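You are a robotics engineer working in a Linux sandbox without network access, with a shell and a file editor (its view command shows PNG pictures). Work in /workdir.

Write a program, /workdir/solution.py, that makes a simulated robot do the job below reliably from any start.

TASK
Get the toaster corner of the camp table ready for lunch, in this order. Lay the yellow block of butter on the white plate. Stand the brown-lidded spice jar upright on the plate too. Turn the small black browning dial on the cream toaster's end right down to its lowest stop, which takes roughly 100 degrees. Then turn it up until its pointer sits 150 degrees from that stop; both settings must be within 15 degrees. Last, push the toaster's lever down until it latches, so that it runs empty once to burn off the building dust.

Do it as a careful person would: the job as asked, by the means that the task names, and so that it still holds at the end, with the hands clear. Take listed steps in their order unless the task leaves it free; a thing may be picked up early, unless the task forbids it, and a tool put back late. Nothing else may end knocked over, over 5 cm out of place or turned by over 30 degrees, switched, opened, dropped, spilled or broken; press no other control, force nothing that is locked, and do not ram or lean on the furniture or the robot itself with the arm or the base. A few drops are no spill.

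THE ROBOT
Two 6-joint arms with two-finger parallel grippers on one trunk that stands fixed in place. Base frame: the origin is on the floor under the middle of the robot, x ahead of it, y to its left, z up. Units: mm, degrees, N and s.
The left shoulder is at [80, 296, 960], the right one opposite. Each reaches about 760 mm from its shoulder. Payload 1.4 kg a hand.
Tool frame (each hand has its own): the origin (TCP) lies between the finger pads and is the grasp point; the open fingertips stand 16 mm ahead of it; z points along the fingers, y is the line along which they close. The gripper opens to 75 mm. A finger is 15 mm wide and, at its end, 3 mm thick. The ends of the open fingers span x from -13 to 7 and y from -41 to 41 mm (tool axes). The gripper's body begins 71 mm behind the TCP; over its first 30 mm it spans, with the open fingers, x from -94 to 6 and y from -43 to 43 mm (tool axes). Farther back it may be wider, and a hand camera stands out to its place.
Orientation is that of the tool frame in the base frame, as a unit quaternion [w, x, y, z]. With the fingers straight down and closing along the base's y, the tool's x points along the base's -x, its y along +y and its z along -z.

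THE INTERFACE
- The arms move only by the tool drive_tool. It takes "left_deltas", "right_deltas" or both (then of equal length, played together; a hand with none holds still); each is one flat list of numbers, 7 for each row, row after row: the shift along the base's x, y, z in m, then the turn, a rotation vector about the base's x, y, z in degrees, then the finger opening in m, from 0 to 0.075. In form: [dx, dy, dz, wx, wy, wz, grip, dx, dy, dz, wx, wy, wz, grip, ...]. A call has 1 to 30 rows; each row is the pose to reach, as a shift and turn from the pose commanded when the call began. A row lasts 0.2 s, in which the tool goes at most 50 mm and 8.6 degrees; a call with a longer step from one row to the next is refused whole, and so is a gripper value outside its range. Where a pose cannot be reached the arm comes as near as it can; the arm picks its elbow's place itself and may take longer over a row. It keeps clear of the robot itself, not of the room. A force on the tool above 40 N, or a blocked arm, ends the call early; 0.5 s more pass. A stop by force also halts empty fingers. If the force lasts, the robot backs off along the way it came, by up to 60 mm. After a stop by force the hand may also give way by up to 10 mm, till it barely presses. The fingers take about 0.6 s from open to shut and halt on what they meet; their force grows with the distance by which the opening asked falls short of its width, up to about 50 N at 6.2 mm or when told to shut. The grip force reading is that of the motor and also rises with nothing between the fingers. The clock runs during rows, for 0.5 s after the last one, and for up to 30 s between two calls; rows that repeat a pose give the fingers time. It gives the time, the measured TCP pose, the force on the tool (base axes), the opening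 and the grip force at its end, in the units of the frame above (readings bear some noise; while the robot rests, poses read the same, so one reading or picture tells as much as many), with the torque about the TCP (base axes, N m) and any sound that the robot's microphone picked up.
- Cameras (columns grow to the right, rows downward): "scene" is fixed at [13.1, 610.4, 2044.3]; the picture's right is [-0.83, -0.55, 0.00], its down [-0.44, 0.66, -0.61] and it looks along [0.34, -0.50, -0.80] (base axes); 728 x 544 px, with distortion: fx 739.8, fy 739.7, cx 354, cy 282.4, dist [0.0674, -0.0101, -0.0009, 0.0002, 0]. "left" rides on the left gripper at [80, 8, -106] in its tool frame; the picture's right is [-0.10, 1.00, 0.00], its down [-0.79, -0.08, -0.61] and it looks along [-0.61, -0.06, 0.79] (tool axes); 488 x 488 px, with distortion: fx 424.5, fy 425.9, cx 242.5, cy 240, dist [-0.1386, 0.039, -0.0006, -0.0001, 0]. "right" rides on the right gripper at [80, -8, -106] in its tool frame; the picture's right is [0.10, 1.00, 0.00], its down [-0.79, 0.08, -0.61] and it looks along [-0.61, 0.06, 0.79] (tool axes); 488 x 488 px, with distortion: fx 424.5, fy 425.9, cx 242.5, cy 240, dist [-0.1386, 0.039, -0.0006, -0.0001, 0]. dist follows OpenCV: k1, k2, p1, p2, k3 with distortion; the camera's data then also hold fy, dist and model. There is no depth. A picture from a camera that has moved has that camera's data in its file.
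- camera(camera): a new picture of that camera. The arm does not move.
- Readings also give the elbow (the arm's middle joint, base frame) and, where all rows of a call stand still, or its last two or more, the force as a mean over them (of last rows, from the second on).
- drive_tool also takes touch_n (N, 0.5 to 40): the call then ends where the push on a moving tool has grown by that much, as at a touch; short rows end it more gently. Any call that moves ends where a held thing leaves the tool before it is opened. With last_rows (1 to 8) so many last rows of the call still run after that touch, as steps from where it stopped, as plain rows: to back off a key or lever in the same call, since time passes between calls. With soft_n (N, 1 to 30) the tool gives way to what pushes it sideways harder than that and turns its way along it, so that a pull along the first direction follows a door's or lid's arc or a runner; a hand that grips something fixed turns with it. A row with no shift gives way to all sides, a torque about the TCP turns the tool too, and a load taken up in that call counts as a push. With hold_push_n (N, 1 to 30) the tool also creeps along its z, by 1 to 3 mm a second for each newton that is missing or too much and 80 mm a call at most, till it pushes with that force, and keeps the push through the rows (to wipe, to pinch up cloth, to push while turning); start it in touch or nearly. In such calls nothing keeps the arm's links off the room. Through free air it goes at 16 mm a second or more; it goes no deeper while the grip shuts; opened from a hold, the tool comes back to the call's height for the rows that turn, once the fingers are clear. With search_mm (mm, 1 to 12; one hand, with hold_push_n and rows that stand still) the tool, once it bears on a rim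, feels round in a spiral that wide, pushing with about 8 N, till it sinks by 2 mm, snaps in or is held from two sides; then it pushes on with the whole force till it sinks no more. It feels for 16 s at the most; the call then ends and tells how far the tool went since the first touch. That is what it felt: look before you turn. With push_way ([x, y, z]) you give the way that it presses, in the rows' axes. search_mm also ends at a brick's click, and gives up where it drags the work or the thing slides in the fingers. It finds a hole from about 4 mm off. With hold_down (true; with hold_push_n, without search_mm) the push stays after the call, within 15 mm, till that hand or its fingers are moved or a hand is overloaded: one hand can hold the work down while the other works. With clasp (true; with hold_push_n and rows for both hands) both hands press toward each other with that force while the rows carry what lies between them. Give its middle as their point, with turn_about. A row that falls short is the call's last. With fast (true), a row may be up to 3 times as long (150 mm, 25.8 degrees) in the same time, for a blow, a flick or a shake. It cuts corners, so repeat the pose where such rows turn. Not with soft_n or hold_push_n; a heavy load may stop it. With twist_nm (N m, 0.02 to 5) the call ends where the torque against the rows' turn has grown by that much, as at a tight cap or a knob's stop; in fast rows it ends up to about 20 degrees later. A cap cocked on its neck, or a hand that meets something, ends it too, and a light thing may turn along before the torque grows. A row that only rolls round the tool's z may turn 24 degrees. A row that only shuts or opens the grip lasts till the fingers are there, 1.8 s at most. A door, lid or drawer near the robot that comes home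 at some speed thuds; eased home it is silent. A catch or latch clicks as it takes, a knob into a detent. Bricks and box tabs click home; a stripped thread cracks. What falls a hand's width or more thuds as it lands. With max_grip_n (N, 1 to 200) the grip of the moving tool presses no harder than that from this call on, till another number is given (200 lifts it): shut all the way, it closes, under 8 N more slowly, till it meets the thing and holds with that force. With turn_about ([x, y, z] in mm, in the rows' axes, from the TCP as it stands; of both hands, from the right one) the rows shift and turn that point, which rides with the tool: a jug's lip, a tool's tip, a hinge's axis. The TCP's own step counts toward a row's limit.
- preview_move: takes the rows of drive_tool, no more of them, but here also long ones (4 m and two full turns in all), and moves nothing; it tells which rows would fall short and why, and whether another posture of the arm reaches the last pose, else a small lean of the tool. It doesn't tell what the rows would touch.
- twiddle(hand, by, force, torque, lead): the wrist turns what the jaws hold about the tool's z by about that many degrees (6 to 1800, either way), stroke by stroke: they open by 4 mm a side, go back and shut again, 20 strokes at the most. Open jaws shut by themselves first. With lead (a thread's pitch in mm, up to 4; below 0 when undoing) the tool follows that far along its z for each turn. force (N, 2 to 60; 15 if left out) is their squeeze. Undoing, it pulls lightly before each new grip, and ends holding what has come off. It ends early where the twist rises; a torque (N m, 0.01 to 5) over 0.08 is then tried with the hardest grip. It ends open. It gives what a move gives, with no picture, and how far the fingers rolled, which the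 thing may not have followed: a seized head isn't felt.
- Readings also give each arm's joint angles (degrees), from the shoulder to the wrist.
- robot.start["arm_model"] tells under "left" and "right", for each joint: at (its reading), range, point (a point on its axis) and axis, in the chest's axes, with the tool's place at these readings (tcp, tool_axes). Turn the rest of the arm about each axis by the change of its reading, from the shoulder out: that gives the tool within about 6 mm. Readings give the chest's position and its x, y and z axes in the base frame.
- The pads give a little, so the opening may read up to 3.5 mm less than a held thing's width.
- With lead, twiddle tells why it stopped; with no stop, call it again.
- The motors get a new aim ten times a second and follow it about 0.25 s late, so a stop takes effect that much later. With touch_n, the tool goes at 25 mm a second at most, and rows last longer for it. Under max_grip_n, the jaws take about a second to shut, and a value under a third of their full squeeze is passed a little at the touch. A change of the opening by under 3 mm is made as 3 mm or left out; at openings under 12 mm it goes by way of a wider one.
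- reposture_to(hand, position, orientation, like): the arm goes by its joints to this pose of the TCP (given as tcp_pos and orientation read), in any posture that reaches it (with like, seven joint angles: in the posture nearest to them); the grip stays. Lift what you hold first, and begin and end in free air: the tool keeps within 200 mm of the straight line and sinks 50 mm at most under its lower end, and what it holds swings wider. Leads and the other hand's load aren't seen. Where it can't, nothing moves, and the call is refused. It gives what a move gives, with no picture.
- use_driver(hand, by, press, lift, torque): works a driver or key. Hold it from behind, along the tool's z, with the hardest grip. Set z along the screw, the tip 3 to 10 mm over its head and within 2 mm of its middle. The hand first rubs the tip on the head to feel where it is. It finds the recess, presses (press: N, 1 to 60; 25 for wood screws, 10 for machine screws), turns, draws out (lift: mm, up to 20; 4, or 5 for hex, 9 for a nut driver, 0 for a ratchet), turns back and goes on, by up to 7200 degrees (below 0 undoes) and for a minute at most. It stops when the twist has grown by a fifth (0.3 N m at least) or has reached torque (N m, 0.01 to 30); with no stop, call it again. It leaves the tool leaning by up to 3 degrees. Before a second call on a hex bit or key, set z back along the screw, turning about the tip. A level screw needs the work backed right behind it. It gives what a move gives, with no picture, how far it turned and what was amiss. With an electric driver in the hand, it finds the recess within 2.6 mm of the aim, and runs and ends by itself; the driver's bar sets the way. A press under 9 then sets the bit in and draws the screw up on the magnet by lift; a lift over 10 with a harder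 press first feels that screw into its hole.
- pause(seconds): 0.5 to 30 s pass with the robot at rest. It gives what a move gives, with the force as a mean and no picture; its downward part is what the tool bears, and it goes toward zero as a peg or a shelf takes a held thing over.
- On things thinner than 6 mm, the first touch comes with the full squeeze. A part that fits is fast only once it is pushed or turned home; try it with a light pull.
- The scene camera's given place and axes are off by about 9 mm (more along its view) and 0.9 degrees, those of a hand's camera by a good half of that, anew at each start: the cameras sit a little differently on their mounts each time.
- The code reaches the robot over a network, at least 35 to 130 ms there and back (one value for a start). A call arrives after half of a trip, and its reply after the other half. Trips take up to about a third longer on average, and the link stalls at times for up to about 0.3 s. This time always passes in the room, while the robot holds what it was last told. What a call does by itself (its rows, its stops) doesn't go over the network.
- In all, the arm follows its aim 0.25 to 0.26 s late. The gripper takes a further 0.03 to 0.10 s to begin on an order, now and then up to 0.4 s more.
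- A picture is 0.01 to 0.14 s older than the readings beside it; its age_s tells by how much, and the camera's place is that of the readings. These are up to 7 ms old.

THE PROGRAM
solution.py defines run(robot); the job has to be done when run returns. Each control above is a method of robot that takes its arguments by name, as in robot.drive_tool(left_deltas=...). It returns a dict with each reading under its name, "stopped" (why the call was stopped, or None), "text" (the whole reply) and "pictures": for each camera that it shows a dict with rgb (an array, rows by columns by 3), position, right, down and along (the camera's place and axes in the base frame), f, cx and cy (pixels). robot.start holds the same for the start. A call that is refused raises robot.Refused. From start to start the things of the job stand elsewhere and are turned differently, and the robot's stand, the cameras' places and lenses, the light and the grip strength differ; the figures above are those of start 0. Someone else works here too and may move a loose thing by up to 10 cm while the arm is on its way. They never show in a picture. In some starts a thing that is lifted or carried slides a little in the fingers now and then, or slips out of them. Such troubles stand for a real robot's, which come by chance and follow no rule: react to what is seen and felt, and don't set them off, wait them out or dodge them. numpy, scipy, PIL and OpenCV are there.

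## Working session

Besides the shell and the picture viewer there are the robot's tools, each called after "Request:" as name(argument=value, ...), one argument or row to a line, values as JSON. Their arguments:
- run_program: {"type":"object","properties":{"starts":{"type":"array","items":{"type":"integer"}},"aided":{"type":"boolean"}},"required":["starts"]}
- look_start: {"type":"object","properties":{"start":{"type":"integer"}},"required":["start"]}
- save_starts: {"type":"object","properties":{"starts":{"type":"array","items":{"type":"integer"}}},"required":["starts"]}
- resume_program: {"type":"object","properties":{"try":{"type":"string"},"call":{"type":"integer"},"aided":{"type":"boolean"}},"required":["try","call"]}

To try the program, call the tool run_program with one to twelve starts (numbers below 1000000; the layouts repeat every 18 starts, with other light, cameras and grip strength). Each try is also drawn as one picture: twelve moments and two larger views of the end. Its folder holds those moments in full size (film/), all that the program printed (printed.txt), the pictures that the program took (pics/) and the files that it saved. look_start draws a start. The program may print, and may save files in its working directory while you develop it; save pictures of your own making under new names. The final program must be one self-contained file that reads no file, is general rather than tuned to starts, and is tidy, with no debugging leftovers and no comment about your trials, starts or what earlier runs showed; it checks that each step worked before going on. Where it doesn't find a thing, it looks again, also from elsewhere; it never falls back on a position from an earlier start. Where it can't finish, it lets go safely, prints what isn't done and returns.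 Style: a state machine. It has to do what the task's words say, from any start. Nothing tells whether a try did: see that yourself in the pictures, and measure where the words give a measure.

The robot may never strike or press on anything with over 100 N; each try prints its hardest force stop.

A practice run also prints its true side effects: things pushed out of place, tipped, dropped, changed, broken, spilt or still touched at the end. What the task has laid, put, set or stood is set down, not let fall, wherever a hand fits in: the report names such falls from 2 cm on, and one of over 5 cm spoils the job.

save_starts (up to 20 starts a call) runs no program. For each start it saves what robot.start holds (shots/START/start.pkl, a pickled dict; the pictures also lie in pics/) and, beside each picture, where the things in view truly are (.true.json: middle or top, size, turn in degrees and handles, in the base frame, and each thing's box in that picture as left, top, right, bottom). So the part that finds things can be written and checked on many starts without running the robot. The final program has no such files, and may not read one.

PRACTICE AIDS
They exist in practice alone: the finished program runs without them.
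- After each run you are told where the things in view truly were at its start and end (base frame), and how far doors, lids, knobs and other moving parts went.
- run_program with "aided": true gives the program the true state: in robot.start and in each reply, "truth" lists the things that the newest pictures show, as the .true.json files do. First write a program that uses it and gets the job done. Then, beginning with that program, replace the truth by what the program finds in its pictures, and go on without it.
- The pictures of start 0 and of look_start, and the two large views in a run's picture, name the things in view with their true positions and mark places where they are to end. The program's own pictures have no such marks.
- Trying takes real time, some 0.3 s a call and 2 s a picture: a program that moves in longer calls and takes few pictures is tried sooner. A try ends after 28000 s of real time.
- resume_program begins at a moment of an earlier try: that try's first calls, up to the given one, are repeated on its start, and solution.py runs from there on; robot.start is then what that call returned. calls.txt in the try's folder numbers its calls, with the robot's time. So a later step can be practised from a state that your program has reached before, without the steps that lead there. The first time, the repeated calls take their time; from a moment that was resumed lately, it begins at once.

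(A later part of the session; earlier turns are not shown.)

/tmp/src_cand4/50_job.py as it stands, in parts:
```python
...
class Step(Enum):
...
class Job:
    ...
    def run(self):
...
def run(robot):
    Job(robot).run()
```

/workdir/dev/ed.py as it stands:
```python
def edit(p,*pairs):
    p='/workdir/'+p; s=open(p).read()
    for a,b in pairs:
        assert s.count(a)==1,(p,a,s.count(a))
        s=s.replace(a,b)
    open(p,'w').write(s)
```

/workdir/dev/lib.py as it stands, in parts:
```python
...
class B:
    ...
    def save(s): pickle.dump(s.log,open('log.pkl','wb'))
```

View /workdir/runs/064_start1110/film.png

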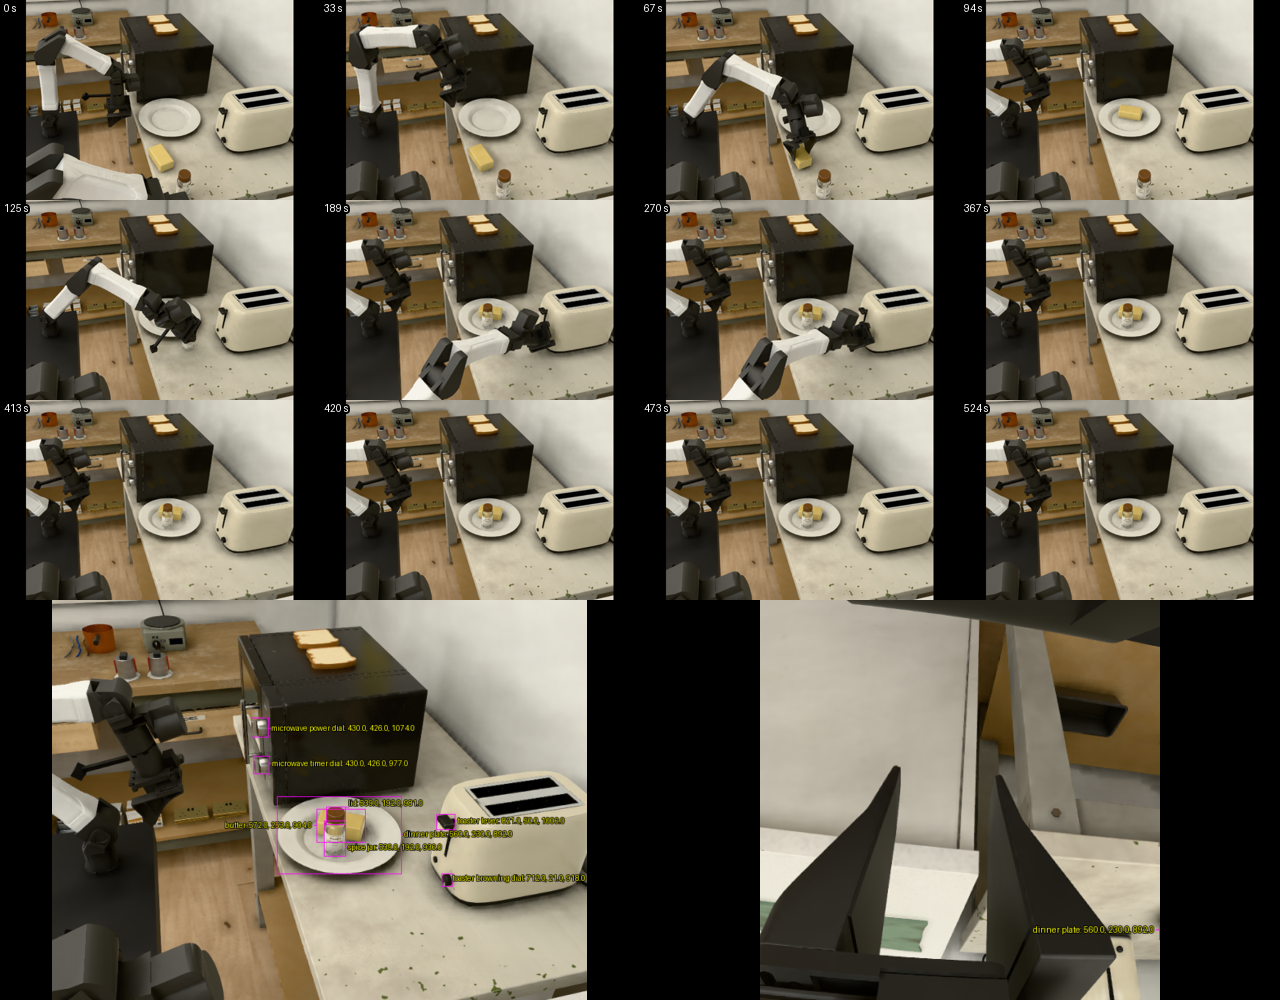

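```bash
cd /workdir && sed -n 1,125p src/50_job.py; sed -n 160,222p src/50_job.py; sed -n 375,530p src/50_job.py
```

```text
# ---------------------------------------------------------------------------- the job

GRAZING_ANGLE = 33.0    # a scene camera that stands lower than this over the table has a grazing view
DIAL_TO_STOP, DIAL_SETTING = 100.0, 150.0
DIAL_SQUEEZE = 10.0
LEVER_DOUBLING = 60.0   # the lever pushes back twice as hard this far down as at the top
FELT_LAG = (52.0, 8.0)  # the most that the hand is left to trail its aim at rest, in mm and degrees
MORE_TOLERANCE = 18.0   # what a repeated look may put down to the arm's readings, beyond the usual
MOST_TROUBLES = 7       # in a row, before the job is given up
MOST_STATES = 200


class Step(Enum):
    BUTTER = "butter laid on the plate"
    JAR = "spice jar stood on the plate"
    DIAL_DOWN = "dial turned down to its stop"
    DIAL_UP = "dial turned up by 150 degrees"
    LEVER = "lever latched"


class State(Enum):
    PARK = auto()
    ORIENT = auto()
    SURVEY = auto()
    INSPECT = auto()
    CHOOSE = auto()
    PICK = auto()
    CARRY = auto()
    REPLAN = auto()
    SET_DOWN = auto()
    REACH_DIAL = auto()
    DIAL_DOWN = auto()
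    DIAL_UP = auto()
    REACH_LEVER = auto()
    PRESS_LEVER = auto()
    CHECK_LEVER = auto()
    RECOVER = auto()
    GIVE_UP = auto()
    END = auto()


class Job:
    """The state machine. Each state is a method that does one step, checks it and names the next state."""

    def __init__(self, robot):
        self.robot = robot
        self.arms = [Arm(robot, name) for name in SIDES]
        self.arm = self.arms[0]     # the arm at work
        self.world = {}             # the pose of each thing found
        self.misjudged = None       # how a thing seemed to lie from afar, and how a hand's camera saw it lie
        self.places = WORK_AREA     # where things are sought
        self.scene_excess = 0.0     # how much too high the scene camera's given place is
        self.todo = list(Step)
        self.troubles = 0
        self.after_parking = State.ORIENT
        self.transfer = None
        self.holding = False
        self.first_hold = None      # the fingers' gap and the imprint of the thing as it was gripped
        self.slides = 0
        self.strokes = None         # the hand's tilt and its range of swings at the dial
        self.stalls = 0             # strokes in a row that the dial did not follow
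        self.dial_start = None      # the pointer's angle as it was found
        self.dial_stop = None       # and at the lowest stop
        self.push = None            # the hand's pose on top of the lever
        self.pushes = 0

    def run(self):
        state = State.PARK
        for _ in range(MOST_STATES):
            try:
                state = getattr(self, state.name.lower())()
            except (Trouble, self.robot.Refused) as trouble:
                print(f"{state.name}: {trouble}")
                self.troubles += 1
                state = State.RECOVER if self.troubles < MOST_TROUBLES else State.GIVE_UP
            if state is State.END:
                return
        self.give_up()

    def done(self, step):
        if step in self.todo:
            self.todo.remove(step)
            self.troubles = 0
            print("done:", step.value)

    # ------------------------------------------------------------------------ looking

    def scene(self):
        picture = self.robot.camera(camera="scene")["pictures"]["scene"]
        view = View(picture, camera_of(picture).shifted(-self.scene_excess * Z))
        ray = view.camera.p - WORK_AREA.mean(0)
        view.grazing = ray[2] < np.sin(np.radians(GRAZING_ANGLE)) * norm(ray)
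        for arm in self.arms:
            view.hide(arm.bodies())
        corner = self.world.get(FURNITURE)
        if corner and corner.inverse()(view.camera.p[None])[0, 1] > MICROWAVE.low[1]:   # it looks over the microwave
            view.hide(corner(box(solid.low, solid.high)) for solid in (MICROWAVE, MICROWAVE_CONTROLS))
        return view

    def views(self, sought=()):
        """The scene camera's view and then, as more are asked for, the raised hands' views, tied to a known thing."""
        yield self.scene()
        for heading, arm in product((25, 40, 10), self.arms):
            arm.follow(joint_line(arm.joints, np.r_[heading, LOOKOUT[1:]]))
            view = arm.view()
            arm.follow(joint_line(arm.joints, PARKED))
            marks = [(model, self.world[thing]) for thing, model in ((PLATE, PLATE.model), (TOASTER, PANEL))
                     if thing in self.world and thing not in sought]
            if not marks or any(view.tie(*mark) for mark in marks):
                yield view

    def grounded(self, view, thing, seen):
        """The pose of a thing that was seen, moved along the line of sight onto the table or the plate."""
        pose, middle = view.slid_to(TABLE_Z, thing.model, seen), [thing.model.middle]
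        for _ in range(3 if thing.grips else 0):
            height = resting(self.world[PLATE], thing, pose)(middle)[0, 2] - thing.model.middle[2]
            pose = view.slid_to(height, thing.model, seen)
        return resting(self.world[PLATE], thing, pose) if thing.grips else pose

    def note(self, thing, pose):
        if thing is BUTTER and self.misjudged and norm(pose.step_to(self.misjudged[0])) < 10:
            pose = self.misjudged[1]
        if thing in JARS:
        for thing in (PLATE, JAR, BUTTER):
            pose = thing is not held and self.refind(view, thing, 110)
            if pose and norm(pose.p - self.world[thing].p) > 12:
                self.world[thing], changed = pose, True
        return changed

    def sight(self, thing, model, reach, leeway, yaws=(0,), tolerance=18.0):
        """Corrects the working arm's pose by a look at a thing. One that is far from its place has been moved."""
        view, expected = self.arm.view(), self.world[thing]
        view.screens = {PLATE: expected.inverse() * self.world[PLATE]}
        seen = view.find_near(model, expected, reach, leeway, yaws, depth=reach / 2)
        if seen is None:
            raise Trouble(f"the {thing.name} is not in sight where it was")
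        if thing is JAR and view.match(model, seen)[1] < 0.8:   # a glint can make the lid seem smaller and farther
            seen = view.drawn_within(norm(expected([model.middle]) - view.camera.p) + 6, model, seen)
        off = (seen([model.middle]) - expected([model.middle]))[0]
        if thing is BUTTER and norm(off) > tolerance + MORE_TOLERANCE:
            self.misjudged = expected, resting(self.world[PLATE], thing, seen)
        if norm(off) > tolerance + min(6 * self.troubles, MORE_TOLERANCE):
            raise Trouble(f"the {thing.name} is {norm(off):.0f} mm from where it was")
        error = self.arm.error_from(seen, expected)
        if norm(error[3:]) > MOST_ERROR:
            self.misjudged = expected, seen.shifted(-off)
            raise Trouble(f"the {thing.name} does not lie as it was thought to")
        self.arm.error = error
        return view, seen

    def approach(self, arm, pose):
        """Puts an arm to work and brings its open hand to a pose."""
        self.arm, arm.opening = arm, WIDE
        arm.travel(arm.solve(pose)[0], self.world)

    # ------------------------------------------------------------------------ getting one's bearings

    def park(self):
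        """Draws both hands back from the table, clear of the things and out of the scene camera's way."""
        for arm in self.arms:
            if not self.world:
                arm.follow(joint_line(arm.joints, np.r_[arm.joints[0], PARKED[1:]], PARKED))
            elif abs(arm.joints - PARKED).max() > 6:
                arm.travel(PARKED, self.world)
        return self.after_parking

    def orient(self):
        """Finds the toaster, which marks the furniture too, and ties each arm to it by a look at its end."""
        view, leeway = self.scene(), (40, 40, 40, 0.7, 0.7, 5)
        seen = view.find_among(self.places, TOASTER, leeway) or view.find_among(self.places, PLATE, leeway)
        if seen is not None:
            self.scene_excess += seen.p[2] - TABLE_Z
        self.find(TOASTER, PLATE)
        toaster = self.world[TABLE] = self.world[FURNITURE] = self.world[TOASTER]
        self.places = WORK_AREA[toaster.inverse()(WORK_AREA)[:, 0] > TABLE_EDGE]
        for arm in self.arms:
            shoulder = shoulder_of(arm.side)
            heading = bearing(toaster.p - shoulder)
            arm.error[:2] = self.arm.error[:2]
            self.approach(arm, Pose(shoulder + about(Z, heading) @ (370, 0, 120), pointing(heading, 62)))
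            self.sight(TOASTER, TOASTER_END, 70, (40, 40, 20, 3, 3, 3), tolerance=90.0)
            arm.travel(PARKED, self.world)
        self.after_parking = State.SURVEY
        self.find(JAR)
        return State.SURVEY

            if len(heights) > 2 and heights[-3] - heights[-1] < 4.5:
                return
        raise Trouble("the held thing meets no ground")

    # ------------------------------------------------------------------------ the dial

    def reach_dial(self):
        """Brings the open fingers before the dial."""
        plan = plan_strokes(self.arms, self.world)
        if plan is None:
            raise Trouble("neither arm reaches the dial")
        arm, tilt, low, high = plan
        self.strokes, self.stalls = (tilt, low, high), 0
        hand = dial_hold(self.world[TOASTER], tilt, (low + high) / 2)
        self.approach(arm, hand.backed(HOVER))
        self.sight(TOASTER, PANEL, 35, (20, 20, 12, 2, 2, 2), tolerance=25.0)
        arm.opening = DIAL_OPENING
        arm.settle(hand.backed(25), pace=10.0)
        return State.DIAL_DOWN if Step.DIAL_DOWN in self.todo else State.DIAL_UP

    def dial_down(self):
        """Turns the dial down, stroke by stroke, until its pointer no longer follows the hand."""
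        pointer = self.read_dial()
        if self.dial_start is None:
            self.dial_start = pointer
        for _ in range(16):
            left = DIAL_TO_STOP + wrap(pointer - self.dial_start)
            pointer = self.stroke(-max(left + 5, 14))
            if self.stalls >= (1 if left < 15 else 3):
                self.dial_stop, self.stalls = pointer, 0
                self.done(Step.DIAL_DOWN)
                return State.DIAL_UP
        raise Trouble("the dial does not come to its stop")

    def dial_up(self):
        """Turns the dial up until its pointer is at the setting."""
        pointer = self.read_dial()
        for _ in range(18):
            wanted = wrap(self.dial_stop + DIAL_SETTING - pointer)
            if abs(wanted) < (9 if self.stalls else 6):     # a detent undoes small turns
                self.arm.back_off(HOVER)
                self.done(Step.DIAL_UP)
                return State.PARK
            pointer = self.stroke(wanted + 2 * np.sign(wanted))
        raise Trouble("the dial does not come to its setting")

    def read_dial(self):
        view, seen = self.sight(TOASTER, PANEL, 12, (8, 8, 8, 1.5, 1, 1), tolerance=14.0)
        pointer = view.pointer(seen)
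        if pointer is None:
            raise Trouble("the dial's pointer is not in sight")
        return pointer

    def stroke(self, wanted):
        """Grips the dial, harder after a stall, turns it by up to this much, lets go and reads the pointer."""
        arm, toaster = self.arm, self.world[TOASTER]
        tilt, low, high = self.strokes
        made = np.clip(wanted, low - high, high - low)
        start, end = (low + high - made) / 2, (low + high + made) / 2
        swing = bearing((toaster.R.T @ arm.pose.R)[1:, 1])
        arm.glide(*dial_hold(toaster, tilt, np.linspace(swing, start, 5)[1:]).shifted(-5 * toaster.R[:, 0]))
        before = self.read_dial()
        arm.settle(dial_hold(toaster, tilt, start), within=1.7)
        arm.set_fingers(0.0, DIAL_SQUEEZE * min(1 + self.stalls, 3))
        if abs(arm.gap - DIAL_WIDTH) > 5:
            raise Trouble(f"the dial is not gripped: the fingers are {arm.gap:.0f} mm apart")
        arm.glide(*dial_hold(toaster, tilt, np.linspace(start, end, 7)[1:]))
        arm.set_fingers(DIAL_OPENING)
        after = self.read_dial()
        self.stalls = self.stalls + 1 if wrap(after - before) / made < 0.3 else 0
        return after

    # ------------------------------------------------------------------------ the lever

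    def reach_lever(self):
        """Brings the shut fingertips over the lever's knob."""
        plan = plan_push(self.arms, self.world)
        if plan is None:
            raise Trouble("neither arm reaches the lever")
        arm, look, self.push = plan
        self.approach(arm, look)
        self.sight(TOASTER, TOASTER_END, 35, (20, 20, 12, 2, 2, 2), tolerance=25.0)
        arm.opening = 0.0
        arm.settle(self.push.shifted(12 * Z).backed(30), within=4.0, max_grip_n=FULL_SQUEEZE)
        arm.settle(self.push.shifted(10 * Z), within=2.5, pace=8.0)
        return State.PRESS_LEVER

    def press_lever(self):
        """Feels how hard the lever pushes back, then takes it down in one stroke that allows for the joints' give."""
        arm, hand = self.arm, self.push
        self.after_parking = State.CHECK_LEVER
        free, depth = arm.strain, -10.0
        for _ in range(14):
            arm.glide(hand.shifted(-(depth + 12) * Z), pace=6.0)
            depth, load = hand.p[2] - arm.pose.p[2], arm.strain - free
            if depth > 30 or (norm(arm.lag.reshape(2, 3), axis=1) > FELT_LAG).any():
                break
        slopes = rises(arm.side, arm.joints)
        felt = slopes @ load / (slopes ** 2 @ JOINT_SOFTNESS)   # the upright part; the rest would pull off the knob
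        down, up = np.linspace(depth, LEVER_TRAVEL, 15)[1:], np.linspace(LEVER_TRAVEL, 38, 9)[1:]
        forces = felt * (LEVER_DOUBLING + down) / (LEVER_DOUBLING + max(depth, 0)) * 1.2 ** self.pushes
        forces = np.r_[forces, forces[-1] * np.r_[np.linspace(1.05, 1.3, 6), 1.3, 1.3, np.linspace(1.1, 0, 8)]]
        path = arm.solve(hand.shifted(-np.outer(np.r_[down, np.full(8, LEVER_TRAVEL), up], Z)))[0]
        self.pushes += 1
        arm.follow(path, more_strain=forces[:, None] * JOINT_SOFTNESS * rises(arm.side, path) - load)
        arm.glide(hand.shifted(8 * Z))
        arm.back_off(HOVER)
        arm.opening = WIDE
        return State.PARK

    def check_lever(self):
        """Sees, with the hands clear, whether the lever has stayed down."""
        for view in self.views():
            up, down = (view.find_near(LEVER.model, self.world[LEVER].shifted(-depth * Z), 15, (8, 8, 4, 0.3, 0.3, 0.3))
                        for depth in (0, LEVER_TRAVEL))
            if down and not up:
                self.done(Step.LEVER)
                return State.END
            if up and not down:
                self.after_parking = State.SURVEY
                raise Trouble("the lever has come up again")
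        raise Trouble("the lever is nowhere in sight")

    # ------------------------------------------------------------------------ when something goes wrong

    def recover(self):
        """Has what is still held set down; otherwise lets go, backs off and starts afresh."""
        self.holding = self.holding and not self.arm.is_empty
        if self.holding:
            return self.break_off("it has slid in the fingers") if self.has_slid() else self.reroute(table_goals)
        self.arm.set_fingers(WIDE)
        self.arm.back_off(HOVER)
        return State.PARK

    def give_up(self):
        """Sets down what is held, takes the hands clear and tells what is left."""
        with suppress(Trouble, self.robot.Refused):
            if self.holding:
                self.lower(self.arm.pose)
        self.holding = False
        with suppress(Trouble, self.robot.Refused):
            self.recover()
            self.park()
        print("not done:", "; ".join(step.value for step in self.todo))
        return State.END


def run(robot):
    Job(robot).run()
```

```bash
cd /workdir && grep -n "def \|^class " src/40_plan.py; grep -n -A48 "def plan_push\|def lever" src/40_plan.py | head -120; ls runs/064_start1110/pics | tail -30; ls dev
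```

```text
13:def without(world, thing):
18:class Transfer:
28:def rating_of(plan):
32:def squared(thing, grips):
38:def raised(thing, poses, height):
43:def resting(plate, thing, pose):
55:def edge_risk(world, poses):
60:def carry_way(arm, world, thing, grip, start, goal):
64:    def rate(way):
92:def rate_holds(arm, world, poses, grips):
102:def rate_transfer(plan, world):
112:def plan_transfer(arms, world, thing, all_grips, goals, merits, plan_sequel=None):
146:def table_goals(world, thing, posture=Pose()):
156:def proper_goals(world, thing):
170:def plan_route(arms, world, thing, goals, merits):
190:def plan_next(arms, world, thing):
207:def plan_look(arms, world, point):
216:def roomiest_spot(world):
224:def dial_hold(toaster, tilt, swing):
231:def plan_strokes(arms, world):
247:def plan_push(arms, world):
247:def plan_push(arms, world):
248-    """The arm, its pose for a look at the toaster's end and that with its fingertips on the lever, or None."""
249-    toaster = world[TOASTER]
250-    heading, pitch = lattice(span(40, 5), np.arange(5, 41, 2.5)).T
251-    R = pointing(heading, pitch)
252-    hands = toaster * Pose(LEVER_SPOT - R @ FINGERTIP[0], R)
253-    forearm = WRIST_TO_TCP.shifted(WRIST_LINK * Z)
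254-    looks = hands.shifted(8 * Z) * forearm.inverse() * Pose(R=about(Y, 20.0)) * forearm
255-    ways = hands[:, None].shifted(np.outer(np.linspace(-LEVER_TRAVEL, 8, 5), Z))
256-    ratings = np.array([np.minimum(arm.rate(ways, without(world, LEVER), 0.0, tips=False).min(1),
257-                                   arm.rate(looks, world, doubt=5.0)) for arm in arms])
258-    which, best = np.unravel_index((ratings - 0.1 * abs(heading) + 0.2 * pitch).argmax(), ratings.shape)
259-    return (arms[which], looks[best], hands[best]) if ratings[which, best] > 0 else None
182_scene.json
182_scene.png
186_left.json
186_left.png
203_scene.json
203_scene.png
207_scene.json
207_scene.png
208_scene.json
208_scene.png
212_left.json
212_left.png
232_scene.json
232_scene.png
236_scene.json
236_scene.png
237_scene.json
237_scene.png
241_left.json
241_left.png
260_scene.json
260_scene.png
264_scene.json
264_scene.png
265_scene.json
265_scene.png
269_left.json
269_left.png
286_scene.json
286_scene.png
ba.py
build.sh
common.py
e1.py
e2.py
e3.py
ed.py
handshape.py
kin.py
kin0.py
kin_lib.py
lib.py
lying_data.py
m0.png
m1.png
m2.png
mont.py
n.sh
overlay.py
pics.py
pointer_test.py
rec.py
rec0.py
replay.py
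slots.py
slots2.py
summ.py
t_1076.py
t_all.py
t_anchor.py
t_bfits.py
t_bfits2.py
t_but.py
t_cams.py
t_case.py
t_change.py
t_close.py
t_depth.py
t_dial.py
t_dial2.py
t_dial3.py
t_finger.py
t_flat.py
t_glint.py
t_glint2.py
t_grips.py
t_hand.py
t_held.py
t_held2.py
t_iou.py
t_knob.py
t_lag.py
t_land.py
t_lean.py
t_lean2.py
t_lean3.py
t_level.py
t_lid.py
t_log.py
t_look.py
t_lying.py
t_moved.py
t_occl.py
t_occl2.py
t_occl3.py
t_over.py
t_p1080.py
t_park.py
t_pfits.py
t_plan.py
t_plate.py
t_play.py
t_push.py
t_replay_all.py
t_retry.py
t_retry2.py
t_rim.py
t_rim2.py
t_scene.py
t_shape.py
t_size.py
t_skew.py
t_slide.py
t_stats.py
t_stiff.py
t_stiff2.py
t_stops.py
t_strokes.py
t_tiles.py
t_tiles2.py
t_touch.py
t_way.py
tr.sh
v.png
v2.png
vis.py
x_base.py
x_drop.py
x_grip.py
x_land.py
x_lever.py
x_lever1.py
x_lever2.py
x_look.py
x_nudge.py
x_shape.py
x_slip.py
```

```bash
cd /workdir && cat dev/build.sh dev/rec0.py; cat dev/x_lever2.py | head -60; sed -n 1,12p src/40_plan.py; cat runs/064_start1110/pics/186_left.json; ls runs/064_start1110 runs/064_start1110/film; python3 - <<'E'
from PIL import Image
ims=[Image.open(f'/workdir/runs/064_start1110/pics/{n}_left.png') for n in (186,212,241)]
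W=Image.new('RGB',(488*3,488))
for i,m in enumerate(ims): W.paste(m,(488*i,0))
W.save('/tmp/l.png')
E
```

```text
#!/bin/sh
cd /workdir; cat src/*.py $@ > solution.py; python3 -c "import ast;ast.parse(open('solution.py').read())"


# ======================================================================= practice recorder
import pickle, time, traceback
np.set_printoptions(precision=1, suppress=True, linewidth=200)
LOG, NOTES = [], []
def note(*a): NOTES.append(f"[{len(LOG)}] " + " ".join(str(x) for x in a))
class Rec:
    def __init__(s, robot):
        s._r = robot; s.start = robot.start; s.Refused = robot.Refused
        if "left" not in (s.start.get("pictures") or {}) or "left_opening" not in s.start:
            s.start = dict(robot.pause(seconds=0.5)); s.start["pictures"] = {h: robot.camera(camera=h)["pictures"][h] for h in SIDES}
    def __getattr__(s, name):
        f = getattr(s._r, name)
        def call(**kw):
            r = f(**kw); LOG.append(dict(call=name, kw=kw, reply=r)); return r
        return call
def _wrap(cls, name, after=None, before=None):
    f = getattr(cls, name)
    def g(self, *a, **k):
        pre = before(self, *a, **k) if before else None
        try: r = f(self, *a, **k)
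        except Trouble as t:
            note("TROUBLE in", name, t); raise
        if after: after(self, r, pre, *a, **k)
        return r
    setattr(cls, name, g)
def _follow(s, r, pre, path, *a, **k):
    q = np.atleast_2d(path)[-1]; off = forward(s.side, q).step_to(s.read); h = s.name; R = s.reply
    LOG[-1].update(arm=h, want=q, aim=s.aim, slack=s.slack, error=s.error.copy())
    snd = [l for l in R["text"].split("\n") if "sound" in l.lower() or "click" in l.lower() or "thud" in l.lower()]
    note(f" {h[0]} t{R['time']:.0f} n{len(np.atleast_2d(path))} at", s.pose.p.round(), "off", off, "dq", q - pre, "strain", s.strain, "F", np.round(R[h + "_wrist_force"]), "gap", s.gap, R[h + "_finger_force"], *snd)
_wrap(Arm, "follow", _follow, lambda s, *a, **k: s.joints)
def _view(s, r, pre):
    LOG[-1].update(arm=s.name, camera=(r.camera.p, r.camera.R), gap=s.gap)
    if pre is None and s.mount is not None: note("  mount", s.name, s.given_mount.step_to(s.mount))
_wrap(Arm, "view", _view, lambda s: s.mount)
_wrap(Arm, "error_from", lambda s, r, pre, *a: note("  correct", s.name, "by", r - pre, "error", r), lambda s, *a: s.error.copy())
def _locate(s, r, pre, model, *a, **k):
    if LOG: LOG[-1].setdefault("fits", []).append((model.parts, model.colour, model.contrast, r and (r.p, r.R), (s.camera.p, s.camera.R), s.hidden)); LOG[-1]['white'] = s.white
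    note("  locate", model.colour, len(model.parts), r and (r.p.round(1), round(float(r.yaw), 1), np.round(s.match(model, r), 2).tolist()))
_wrap(View, "confirm", _locate)
_wrap(View, "pointer", lambda s, r, pre, *a: note("  pointer", r))
for _s in State:
    if hasattr(Job, _s.name.lower()): _wrap(Job, _s.name.lower(), before=lambda s, n=_s.name: note("==", n, *(() if n != "PICK" else (s.transfer.thing.name, s.transfer.arm.name, round(s.transfer.rating), "goal", s.transfer.goal.p))))
def _held(arm, tag):
    arm.view(); LOG[-1].update(held=tag, hand=(arm.pose.p, arm.pose.R), grip=(JOB.transfer.grip.p, JOB.transfer.grip.R), thing=JOB.transfer.thing.name)
    T = LOG[-1]["reply"].get("truth") or []
    if isinstance(T, dict): T = T.get("things") or sum((v if isinstance(v, list) else v.get("things", []) for v in T.values()), [])
    for t in T:
        if t["name"] == {"butter": "butter", "jar": "lid", "fallen jar": "lid"}[JOB.transfer.thing.name]:
            note("  HELD", tag, t["name"], "centre-tcp", np.array(t["centre"]) - arm.pose.p, "tilt", t["tilt"], "foot", t["foot_top_z"], "box", t.get("box"), "gap", arm.gap)
def run(robot):
    global JOB
    job = JOB = Job(Rec(robot))
    try: globals().get("experiment", Job.run)(job)
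    except Exception: print(traceback.format_exc()); note(traceback.format_exc())
    finally:
        open("notes.txt", "w").write("\n".join(NOTES) + "\n"); pickle.dump(LOG, open("log.pkl", "wb")); pickle.dump(job.robot.start, open("start.pkl", "wb"))

def experiment(job):
    arm, hand = to_lever(job)
    down = np.r_[np.linspace(0, 50, 6)[1:], np.linspace(50, 76, 14)[1:]]
    d = np.r_[0, 0, down, 76, 76, 76, 76, 76, 76, 60, 40, 15, -8]
    F = np.r_[1, 4, 4.5 + 0.11 * down, 13.3, 13.3, 10, 7, 4, 1, 0, 0, 0, 0]
    q = arm.solve(hand.shifted(-np.outer(d, Z)))[0]
    aims = q + F[:, None] * give(arm.side, q) + arm.aim - arm.joints
    raw(arm, forward(arm.side, arm.aim).step_to(forward(arm.side, aims)))
    arm.view()


# ---------------------------------------------------------------------------- planning

HOVER = 75.0            # how far back from a grip the hand stops to look
CARRY_HEIGHT = 42.0     # of a thing's foot above the table, to cross the plate's rim
TIP_GAP = 1.5           # between the fingertips and the case, at the dial
DIAL_OPENING = 38.0
LEVER_SPOT = np.array([-14.5, 30.0, 162.0])     # where the lever is pressed
BUTTER_OFFSET = 28.0    # from the middle of the plate, to leave room for the jar


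{"position": [521.5, 66.2, 976.8], "right": [0.0911, 0.9957, 0.0162], "down": [-0.0872, -0.0082, 0.9962], "along": [0.992, -0.0923, 0.0861], "f": 424.5, "cx": 242.5, "cy": 240.0, "fy": 425.9, "dist": [-0.1386, 0.039, -0.0006, -0.0001, 0], "model": "radial", "age_s": 0.089}runs/064_start1110:
calls.txt
film
film.png
pics
printed.txt
solution.py

runs/064_start1110/film:
00_0s.png
01_33s.png
02_67s.png
03_94s.png
04_125s.png
05_189s.png
06_270s.png
07_367s.png
08_413s.png
09_420s.png
10_473s.png
11_524s.png
```

View /tmp/l.png

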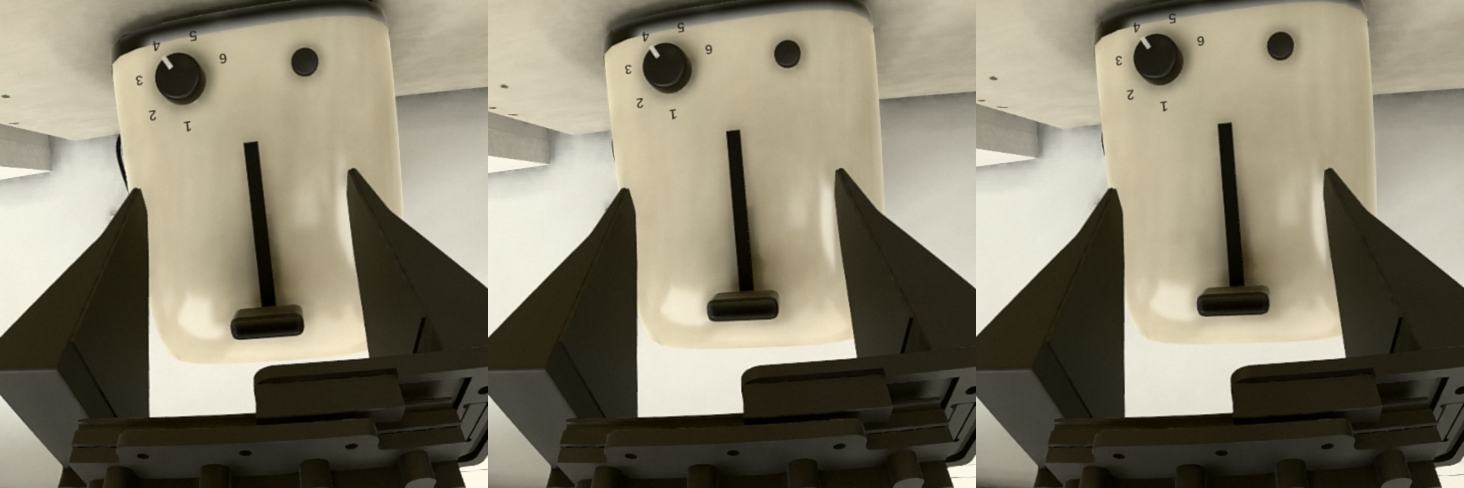

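```bash
cd /workdir && sed -n 222,274p src/50_job.py; cat > dev/x_only_lever.py <<'E'

def experiment(job):
    job.todo = [Step.LEVER]
    job.run()
E
dev/build.sh dev/rec0.py dev/x_only_lever.py
```

```text
    def survey(self):
        """Sees where everything is. From afar a fallen jar can pass for a standing one, so a moved one is inspected."""
        self.find(TOASTER, PLATE, BUTTER)
        if JAR in self.world and (self.troubles < 2 or Step.JAR not in self.todo):
            for view in islice(self.views(), 3):
                if pose := self.refind(view, JAR, 25):
                    self.note(JAR, pose)
                    return State.CHOOSE
        return State.INSPECT

    def inspect(self):
        """Seeks the jar from close above, where it seems to be and then all over, and sees how it stands or lies."""
        scene = self.scene()
        guesses = [(jar, scene.find_among(self.places, jar)) for jar in JARS if scene.can_place(jar)]
        lids = [pose([jar.model.middle])[0] for jar, pose in guesses if pose]
        lids = lids or [self.world[jar]([jar.model.middle])[0] for jar in JARS if jar in self.world]
        spots = self.world[TABLE](lattice((-190, -100), (-140, 0, 140, 260), [30]))
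        for spot in [np.mean(lids, axis=0), *spots] if lids else spots:
            self.approach(*plan_look(self.arms, self.world, spot))
            view = self.arm.view()
            self.park()
            for jar in JARS:
                seen = view.find_among(self.places, jar)
                if seen is not None and seen.p[2] > TABLE_Z - 18:   # lower still, it cannot be standing
                    self.note(jar, self.grounded(view, jar, seen))
                    if JAR in self.world:
                        self.note(JAR, self.refind(scene, JAR, 30) or self.world[JAR])
                    return State.CHOOSE
        raise Trouble("the jar is nowhere in sight")

    def choose(self):
        """Decides by where the things are what is to be done next."""
        for thing, step in (FALLEN_JAR, Step.JAR), (BUTTER, Step.BUTTER), (JAR, Step.JAR):
            if thing in self.world:
                if self.is_served(thing):
                    self.done(step)
                    continue
                self.todo = [other for other in Step if other in self.todo or other is step]
                self.transfer = plan_next(self.arms, self.world, thing)
                if self.transfer is None:
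                    raise Trouble(f"neither arm can take the {thing.name} where it belongs")
                return State.PICK
        return State.REACH_DIAL if Step.DIAL_UP in self.todo else State.REACH_LEVER

    def is_served(self, thing):
        """Whether it is in the plate's well; the butter has to leave room for the jar."""
        if thing is FALLEN_JAR or norm((self.world[thing].p - self.world[PLATE].p)[:2]) > WELL_RADIUS - 15:
            return False
        return thing is JAR or self.is_served(JAR) or roomiest_spot(self.world)[1] > JAR.width / 2

    # ------------------------------------------------------------------------ the butter and the jar
```

Request:
resume_program(
  try="064_start1110",
  call=153,
  aided=false,
)

```text
start 1110: the program ran to its end; ended at 403 s after 44 calls; force stops 0; side effects: none; picture: runs/065_start1110/film.png
truly, at the start (base frame, mm): butter middle [460.0, 10.0, 898.0], turned -78.0 degrees; dinner plate middle [560.0, 230.0, 892.0], turned 180.0 degrees; spice jar middle [490.0, -148.0, 930.0], turned -65.0 degrees; toaster browning dial middle [712.0, 20.0, 918.0], turned to 100.0 degrees (shut 0.0, open 250.0); toaster lever middle [821.0, 50.0, 1006.0], slid to -0.0 (shut 0.0, open 76.0); lid middle [490.0, -148.0, 974.0], turned -65.0 degrees; microwave power dial middle [430.0, 426.0, 1074.0], turned to 180.0 degrees (shut 0.0, open 180.0); microwave door middle [458.0, 656.0, 1021.0], turned to 0.0 degrees (shut 0.0, open 100.0)
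truly, at the end (base frame, mm): butter middle [572.0, 253.0, 904.0], turned -29.0 degrees; dinner plate middle [560.0, 230.0, 892.0], turned -180.0 degrees; spice jar middle [539.0, 192.0, 936.0], turned -16.0 degrees; toaster browning dial middle [712.0, 21.0, 918.0], turned to 150.3 degrees (shut 0.0, open 250.0); toaster lever middle [821.0, 50.0, 931.0], slid to 75.4 (shut 0.0, open 76.0); microwave timer dial middle [430.0, 426.0, 977.0], turned to 0.0 degrees (shut 0.0, open 300.0); microwave power dial middle [430.0, 426.0, 1074.0], turned to 180.0 degrees (shut 0.0, open 180.0); lid middle [539.0, 192.0, 981.0], turned -16.0 degrees
truly, parts that move: toaster browning dial turns from 0 (shut) to 250 (open) degrees: 100 at the start, -0 to 151.1 on the way, 150.3 at the end; toaster lever slides from 0 (shut) to 76 (open) mm: -0 at the start, -0 to 75.4 on the way, 75.4 at the end; microwave power dial turns from 0 (shut) to 180 (open) degrees: 180 at the start, 180 to 180 on the way, 180 at the end; microwave door turns from 0 (shut) to 100 (open) degrees: 0 at the start, 0 to 0 on the way, 0 at the end; toaster cancel button slides from 0 (shut) to 2 (open) mm: -0 at the start, -0 to -0 on the way, -0 at the end; microwave timer dial turns from 0 (shut) to 300 (open) degrees: 0 at the start, 0 to 0 on the way, 0 at the end
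done: lever latched
```

```bash
cd /workdir; ls runs/065_start1110; grep -n "REACH_LEVER" runs/065_start1110/notes.txt; sed -n '/REACH_LEVER/,$p' runs/065_start1110/notes.txt | cut -c1-260
```

```text
calls.txt
film
film.png
log.pkl
notes.txt
pics
printed.txt
solution.py
start.pkl
25:[17] == REACH_LEVER
[17] == REACH_LEVER
[20]  l t363 n63 at [663.  63. 981.] off [ 4.4  5.9 -5.7  0.4  0.1  0.9] dq [ 25.4  88.8 -77.9 -49.8  17.1  16.3] strain [-0.1  0.2 -0.2  0.2 -0.1  0.1] F [-7.  4. -2.] gap 74.5 0.0
[21]   locate dark 4 (array([729.9,  15. , 877.3]), -2.2, [1.0, 0.93])
[21]   correct left by [0.6 1.1 5.2 1.6 1.1 0.5] error [ 8.2 -0.8 -2.7  5.3 -2.5 -3. ]
[22]  l t366 n8 at [ 672.   53. 1063.] off [ 0.3 -1.7 -6.1  0.1  0.6 -0.3] dq [  1.9 -10.9  17.4 -28.5   4.8  -5.4] strain [-0.1  0.1 -0.8  0.3  0.3 -0. ] F [ 4. -2. -1.] gap 0.0 40.0
[23]  l t366 n1 at [ 673.   58. 1064.] off [ 1.5  2.9 -5.1  0.5  0.4  0.8] dq [-0.1 -0.5  0.  -0.1  0.2 -0.1] strain [-0.  -0.3 -0.8  0.3 -0.4  0.1] F [ 5. -3. -0.] gap 0.0 40.1
[24]  l t367 n1 at [ 671.   52. 1072.] off [-0.8 -2.8  3.5 -0.4 -0.3 -0.4] dq [ 0.1 -0.5  0.   0.  -0.8  0.1] strain [-0.2 -0.2 -0.7  0.4 -0.1 -0.1] F [ 1.  1. -2.] gap 0.0 39.9
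[25]  l t368 n1 at [ 671.   57. 1068.] off [-0.5  2.1 -0.9  0.5  0.4 -0.2] dq [-0.1  0.2 -0.   0.2  0.5 -0.2] strain [ 0.   0.  -0.7 -0.1  0.2  0.3] F [-6.  2. -1.] gap 0.0 40.1
[26]  l t369 n4 at [ 699.   51. 1068.] off [-1.5 -1.1  6.7 -0.6 -0.6 -0.2] dq [ -0.9   8.3 -12.2   3.3  -0.9   0.1] strain [-0.1  0.7 -1.1  0.3  0.3  0. ] F [-7.  3. -1.] gap 0.0 40.2
[27]  l t370 n1 at [ 701.   53. 1066.] off [-0.2  0.9  4.4  0.2 -0.4  0.1] dq [-0.1  0.6 -0.  -0.   0.2 -0.3] strain [-0.1  1.  -0.9  0.2  0.1  0.4] F [-6.  2. -1.] gap 0.0 40.4
[28]  l t371 n1 at [ 701.   52. 1058.] off [ 0.3 -0.  -3.5 -0.   0.4  0. ] dq [-0.   0.3 -0.   0.2 -0.2  0.4] strain [-0.1  0.7 -0.9  0.1  0.1  0.2] F [ 3. -1.  1.] gap 0.0 40.3
[29]  l t372 n1 at [ 702.   52. 1061.] off [ 1.  -0.2 -0.8 -0.1 -0.3  0.1] dq [ 0.  -0.3  0.  -0.1 -0.1 -0.2] strain [-0.1  0.6 -1.1  0.7  0.   0.2] F [ 5. -2.  0.] gap 0.0 39.6
[29] == PRESS_LEVER
[30]  l t373 n2 at [ 702.   50. 1053.] off [ 0.7 -1.6  3.6 -0.4 -0.6 -0. ] dq [ 0.  -0.2  2.6 -2.  -0.   0. ] strain [-0.2  0.5 -0.7  1.  -0.   0. ] F [ 2. -1.  2.] gap 0.0 39.5
[31]  l t374 n3 at [ 703.   51. 1053.] off [ 1.6 -0.5 11.7 -0.7 -1.8 -0. ] dq [-0.1 -0.   2.2 -1.6 -0.1 -0.1] strain [-0.2  0.9 -0.5  2.4 -0.   0.2] F [ 7. -3.  2.] gap 0.0 39.9
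[32]  l t375 n3 at [ 702.   51. 1051.] off [ 1.4 -0.6 10.5 -0.8 -1.6  0.1] dq [ 0.   0.5  0.2  1.3 -0.   0.2] strain [-0.2  1.4 -0.4  3.6 -0.1  0.2] F [ 2. -1.  4.] gap 0.0 40.1
[33]  l t377 n3 at [ 702.   51. 1051.] off [ 1.4 -0.7 11.4 -0.8 -1.5  0.1] dq [-0.   0.4  0.4  0.9 -0.1  0. ] strain [-0.2  1.7  0.1  4.4 -0.2  0.2] F [-3.  1.  4.] gap 0.0 40.1
[34]  l t378 n3 at [ 703.   51. 1049.] off [ 1.8 -0.4  9.9 -0.7 -1.2 -0. ] dq [-0.   0.4  0.6  0.7 -0.1 -0. ] strain [-0.1  1.9  0.9  4.8 -0.   0.1] F [-10.   5.   2.] gap 0.0 39.5
[35]  l t379 n3 at [ 703.   50. 1045.] off [ 1.7 -1.8  8.1 -0.5 -1.4 -0.1] dq [ 0.1  0.2  1.2 -0.   0.1 -0.1] strain [-0.2  2.   1.3  5.8 -0.1  0.2] F [-2.  1.  6.] gap 0.0 40.0
[36]  l t386 n30 at [ 703.   52. 1003.] off [  2.5  -0.  -10.7   0.3   1.4   0.1] dq [-0.1  0.6  4.7 -3.8 -0.1  0.1] strain [ 0.1 -0.9  0.3 -0.7  0.2 -0.2] F [ 8. -4. -2.] gap 0.0 39.7
[37]  l t387 n4 at [ 699.   51. 1068.] off [-1.6 -0.7  8.1 -0.1 -0.8 -0.4] dq [ 0.1 -2.1 -8.   8.6  0.2 -0.4] strain [ 0.  -0.1  0.1 -0.4  0.4  0.1] F [ 8. -4. -0.] gap 0.0 39.8
[38]  l t390 n10 at [ 625.   58. 1086.] off [-0.4 -2.  -3.4  0.6  0.3 -0.2] dq [  2.9 -18.6  24.8  -5.9   2.9   0.7] strain [-0.3 -0.3  0.  -0.1 -0.2  0.4] F [ 5. -2.  3.] gap 0.0 40.3
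[38] == PARK
[40]  l t403 n59 at [182. 299. 986.] off [-2.8 -0.4  0.6 -0.1 -0.8 -0. ] dq [-28.9 -66.5  47.4  80.5 -23.3 -10.1] strain [-0.3  1.1 -0.3 -0.3 -0.1  0.3] F [ 1. -0.  2.] gap 75.0 0.0
[40] == CHECK_LEVER
[41]   locate dark 1 None
[41]   locate dark 1 (array([728.8,  18.5, 803.5]), -1.6, [1.0, 0.83])
```

```bash
cd /workdir && python3 - <<'E'
exec(open('dev/ed.py').read())
edit('src/50_job.py',("np.r_[np.linspace(1.05, 1.3, 6), 1.3, 1.3, np.linspace(1.1, 0, 8)]","np.r_[np.linspace(1.05, 1.3, 6), 1.3, 1.3, np.linspace(1.3, 0, 8)]"))
E
grep -n "linspace(1.05" src/50_job.py; dev/build.sh dev/rec0.py
```

```text
476:        forces = np.r_[forces, forces[-1] * np.r_[np.linspace(1.05, 1.3, 6), 1.3, 1.3, np.linspace(1.3, 0, 8)]]
```

Request:
run_program(
  starts=[1110],
)

```text
start 1110: the program ran to its end; ended at 374 s after 187 calls; force stops 1, the hardest at 40 N; side effects: none; picture: runs/066_start1110/film.png
truly, at the start (base frame, mm): butter middle [460.0, 10.0, 898.0], turned -78.0 degrees; dinner plate middle [560.0, 230.0, 892.0], turned 180.0 degrees; spice jar middle [490.0, -148.0, 930.0], turned -65.0 degrees; toaster browning dial middle [712.0, 20.0, 918.0], turned to 100.0 degrees (shut 0.0, open 250.0); toaster lever middle [821.0, 50.0, 1006.0], slid to -0.0 (shut 0.0, open 76.0); lid middle [490.0, -148.0, 974.0], turned -65.0 degrees; microwave power dial middle [430.0, 426.0, 1074.0], turned to 180.0 degrees (shut 0.0, open 180.0); microwave door middle [458.0, 656.0, 1021.0], turned to 0.0 degrees (shut 0.0, open 100.0)
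truly, at the end (base frame, mm): butter middle [573.0, 252.0, 904.0], turned -29.0 degrees; dinner plate middle [560.0, 230.0, 892.0], turned -180.0 degrees; spice jar middle [540.0, 191.0, 936.0], turned -16.0 degrees; toaster browning dial middle [712.0, 21.0, 918.0], turned to 150.0 degrees (shut 0.0, open 250.0); toaster lever middle [821.0, 51.0, 931.0], slid to 75.4 (shut 0.0, open 76.0); microwave timer dial middle [430.0, 426.0, 977.0], turned to 0.0 degrees (shut 0.0, open 300.0); microwave power dial middle [430.0, 426.0, 1074.0], turned to 180.0 degrees (shut 0.0, open 180.0); lid middle [540.0, 191.0, 981.0], turned -16.0 degrees
truly, parts that move: toaster browning dial turns from 0 (shut) to 250 (open) degrees: 100 at the start, -0 to 153.1 on the way, 150 at the end; toaster lever slides from 0 (shut) to 76 (open) mm: -0 at the start, -0 to 75.4 on the way, 75.4 at the end; microwave power dial turns from 0 (shut) to 180 (open) degrees: 180 at the start, 180 to 180 on the way, 180 at the end; microwave door turns from 0 (shut) to 100 (open) degrees: 0 at the start, 0 to 0 on the way, 0 at the end; microwave timer dial turns from 0 (shut) to 300 (open) degrees: 0 at the start, 0 to 0 on the way, 0 at the end; toaster cancel button slides from 0 (shut) to 2 (open) mm: -0 at the start, -0 to -0 on the way, -0 at the end
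done: butter laid on the plate
done: spice jar stood on the plate
done: dial turned down to its stop
done: dial turned up by 150 degrees
PRESS_LEVER: the left arm was stopped: stopped in row 23 (left hand): the force on the tool passed its limit at 40 N (the readings are from after the stop); the commanded pose is now the measured one
done: lever latched
```

```bash
cd /workdir; sed -n '/REACH_LEVER/,$p' runs/066_start1110/notes.txt | cut -c1-260
```

```text
[164] == REACH_LEVER
[167]  l t336 n64 at [657.  54. 984.] off [-1.5 -3.2 -2.5  0.1  0.3 -0.3] dq [ 26.6  89.7 -79.2 -48.8  18.1  17. ] strain [ 0.1  0.3  0.2 -0.3  0.2  0.3] F [-5.  4. -1.] gap 75.0 0.2
[168]   locate dark 4 (array([725.9,  16. , 882.3]), -3.4, [1.0, 0.93])
[168]   correct left by [ 3.5 -1.5 -0.2  2.   0.9  1.7] error [ 7.8 -0.7 -2.   5.3 -2.2 -2.9]
[169]  l t338 n8 at [ 670.   54. 1061.] off [-1.3 -1.9 -7.7  0.1  0.6  0.2] dq [  0.5 -12.   18.9 -29.5   3.3  -6.2] strain [-0.2  0.2 -0.8  0.  -0.2 -0.1] F [ 5. -1.  1.] gap 0.0 35.2
[170]  l t339 n1 at [ 672.   56. 1067.] off [ 0.6  0.3 -1.6 -0.   0.1 -0.3] dq [-0.3 -0.5  0.  -0.6 -0.6 -0.4] strain [ 0.   0.1 -0.9  0.1  0.2 -0.1] F [-1. -0. -0.] gap 0.0 35.5
[171]  l t341 n4 at [ 701.   52. 1067.] off [ 0.1 -0.1  5.4 -0.2 -0.6 -0. ] dq [ -0.9   8.2 -12.9   4.8  -0.4  -0.1] strain [-0.   0.3 -0.6  0.2  0.2  0. ] F [-5.  2. -2.] gap 0.0 35.2
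[172]  l t341 n1 at [ 702.   53. 1065.] off [ 1.   0.7  3.5 -0.2 -0.3  0.2] dq [0.  0.3 0.  0.4 0.1 0.1] strain [ 0.1  0.2 -0.   0.1  0.1 -0.1] F [-8.  3. -2.] gap 0.0 35.0
[173]  l t342 n1 at [ 701.   50. 1066.] off [-0.2 -1.9  3.9  0.1 -0.5 -0. ] dq [ 0.  -0.2  0.8 -0.4 -0.2 -0.1] strain [-0.2  0.2  0.5  0.  -0.1  0.2] F [ 1. -1.  3.] gap 0.0 35.8
[174]  l t343 n1 at [ 701.   53. 1054.] off [-0.3  0.7 -7.5  0.2  0.6 -0.1] dq [-0.2  0.2  0.   0.6 -0.1  0.3] strain [-0.1  0.2 -0.5  0.5  0.1  0.2] F [-8.  2.  0.] gap 0.0 35.2
[174] == PRESS_LEVER
[175]  l t344 n1 at [ 702.   52. 1054.] off [ 1.1 -0.5  4.7 -0.4 -0.6  0.4] dq [ 0.1 -0.3  2.4 -3.   0.1 -0.1] strain [-0.1 -0.   0.3  0.4 -0.4 -0.1] F [ 9. -4.  2.] gap 0.0 35.2
[176]  l t345 n3 at [ 702.   53. 1053.] off [ 0.8  0.5 10.9 -0.7 -1.8 -0.2] dq [-0.1 -0.1  2.4 -1.7 -0.5 -0.2] strain [-0.   0.8 -0.4  2.3 -0.1  0.2] F [ 1. -1.  3.] gap 0.0 35.0
[177]  l t346 n3 at [ 701.   51. 1052.] off [-0.5 -1.6 11.  -0.5 -1.1 -0. ] dq [ 0.1  0.8 -0.4  1.6  0.2  0.2] strain [-0.2  1.4  0.1  2.4 -0.3  0.2] F [-0.  0.  2.] gap 0.0 35.3
[178]  l t348 n3 at [ 703.   53. 1051.] off [ 2.1  0.5 11.  -1.1 -1.9  0.2] dq [-0.2  0.6  0.7 -0.1 -0.1  0. ] strain [-0.1  1.8 -0.1  4.3 -0.3 -0. ] F [-1.  0.  4.] gap 0.0 35.8
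[179]  l t349 n3 at [ 703.   50. 1050.] off [ 1.8 -2.6 10.6 -0.6 -1.5 -0.1] dq [ 0.1  0.5 -0.   1.7 -0.1 -0.2] strain [-0.3  1.8  0.9  5.  -0.4  0.1] F [-6.  2.  4.] gap 0.0 35.8
[180]  l t350 n3 at [ 703.   53. 1045.] off [ 2.2  0.5  6.7 -0.5 -1.2  0.1] dq [-0.2  0.   1.3  0.3 -0.1  0.1] strain [-0.1  1.9  1.2  5.9 -0.4  0.2] F [-0.  0.  6.] gap 0.0 35.2
[181] TROUBLE in follow the left arm was stopped: stopped in row 23 (left hand): the force on the tool passed its limit at 40 N (the readings are from after the stop); the commanded pose is now the measured one
[181] TROUBLE in press_lever the left arm was stopped: stopped in row 23 (left hand): the force on the tool passed its limit at 40 N (the readings are from after the stop); the commanded pose is now the measured one
[181] == RECOVER
[182]  l t357 n2 at [703.  51. 977.] off [-1.8  0.9 -4.8  0.6  1.3 -0.2] dq [0. 0. 0. 0. 0. 0.] strain [ 0.1  0.1  0.  -1.5  0.3  0. ] F [ 2. -0.  1.] gap 75.0 0.0
[183]  l t360 n10 at [626.  59. 984.] off [ -3.4  -0.4 -14.9   1.6   2.6  -0.4] dq [  3.  -17.   23.7  -6.4   2.9   0.7] strain [-0.2 -0.7  0.2 -2.5  0.2  0.2] F [ 3. -0.  0.] gap 75.0 0.0
[183] == PARK
[186]  l t374 n61 at [187. 300. 979.] off [ 1.8  0.8 -6.6  0.5 -0.9 -0.2] dq [-28.8 -72.1  34.1  97.  -23.3 -10.7] strain [-0.5  0.2 -1.7  0.9 -0.3  0.2] F [ 1. -1.  2.] gap 75.0 0.1
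[186] == CHECK_LEVER
[187]   locate dark 1 None
[187]   locate dark 1 (array([728.9,  18.9, 803.5]), -1.7, [1.0, 0.83])
```

```bash
cd /workdir && dev/build.sh && awk 'length>120' solution.py | head; grep -n -i -E "pickle|open\(|truth|debug|recorder|trial" solution.py; diff solution.py /tmp/cand4.py; cp solution.py /tmp/cand5.py; wc -l solution.py
```

```text
1485c1485
<         forces = np.r_[forces, forces[-1] * np.r_[np.linspace(1.05, 1.3, 6), 1.3, 1.3, np.linspace(1.3, 0, 8)]]
---
>         forces = np.r_[forces, forces[-1] * np.r_[np.linspace(1.05, 1.3, 6), 1.3, 1.3, np.linspace(1.1, 0, 8)]]
1532 solution.py
```

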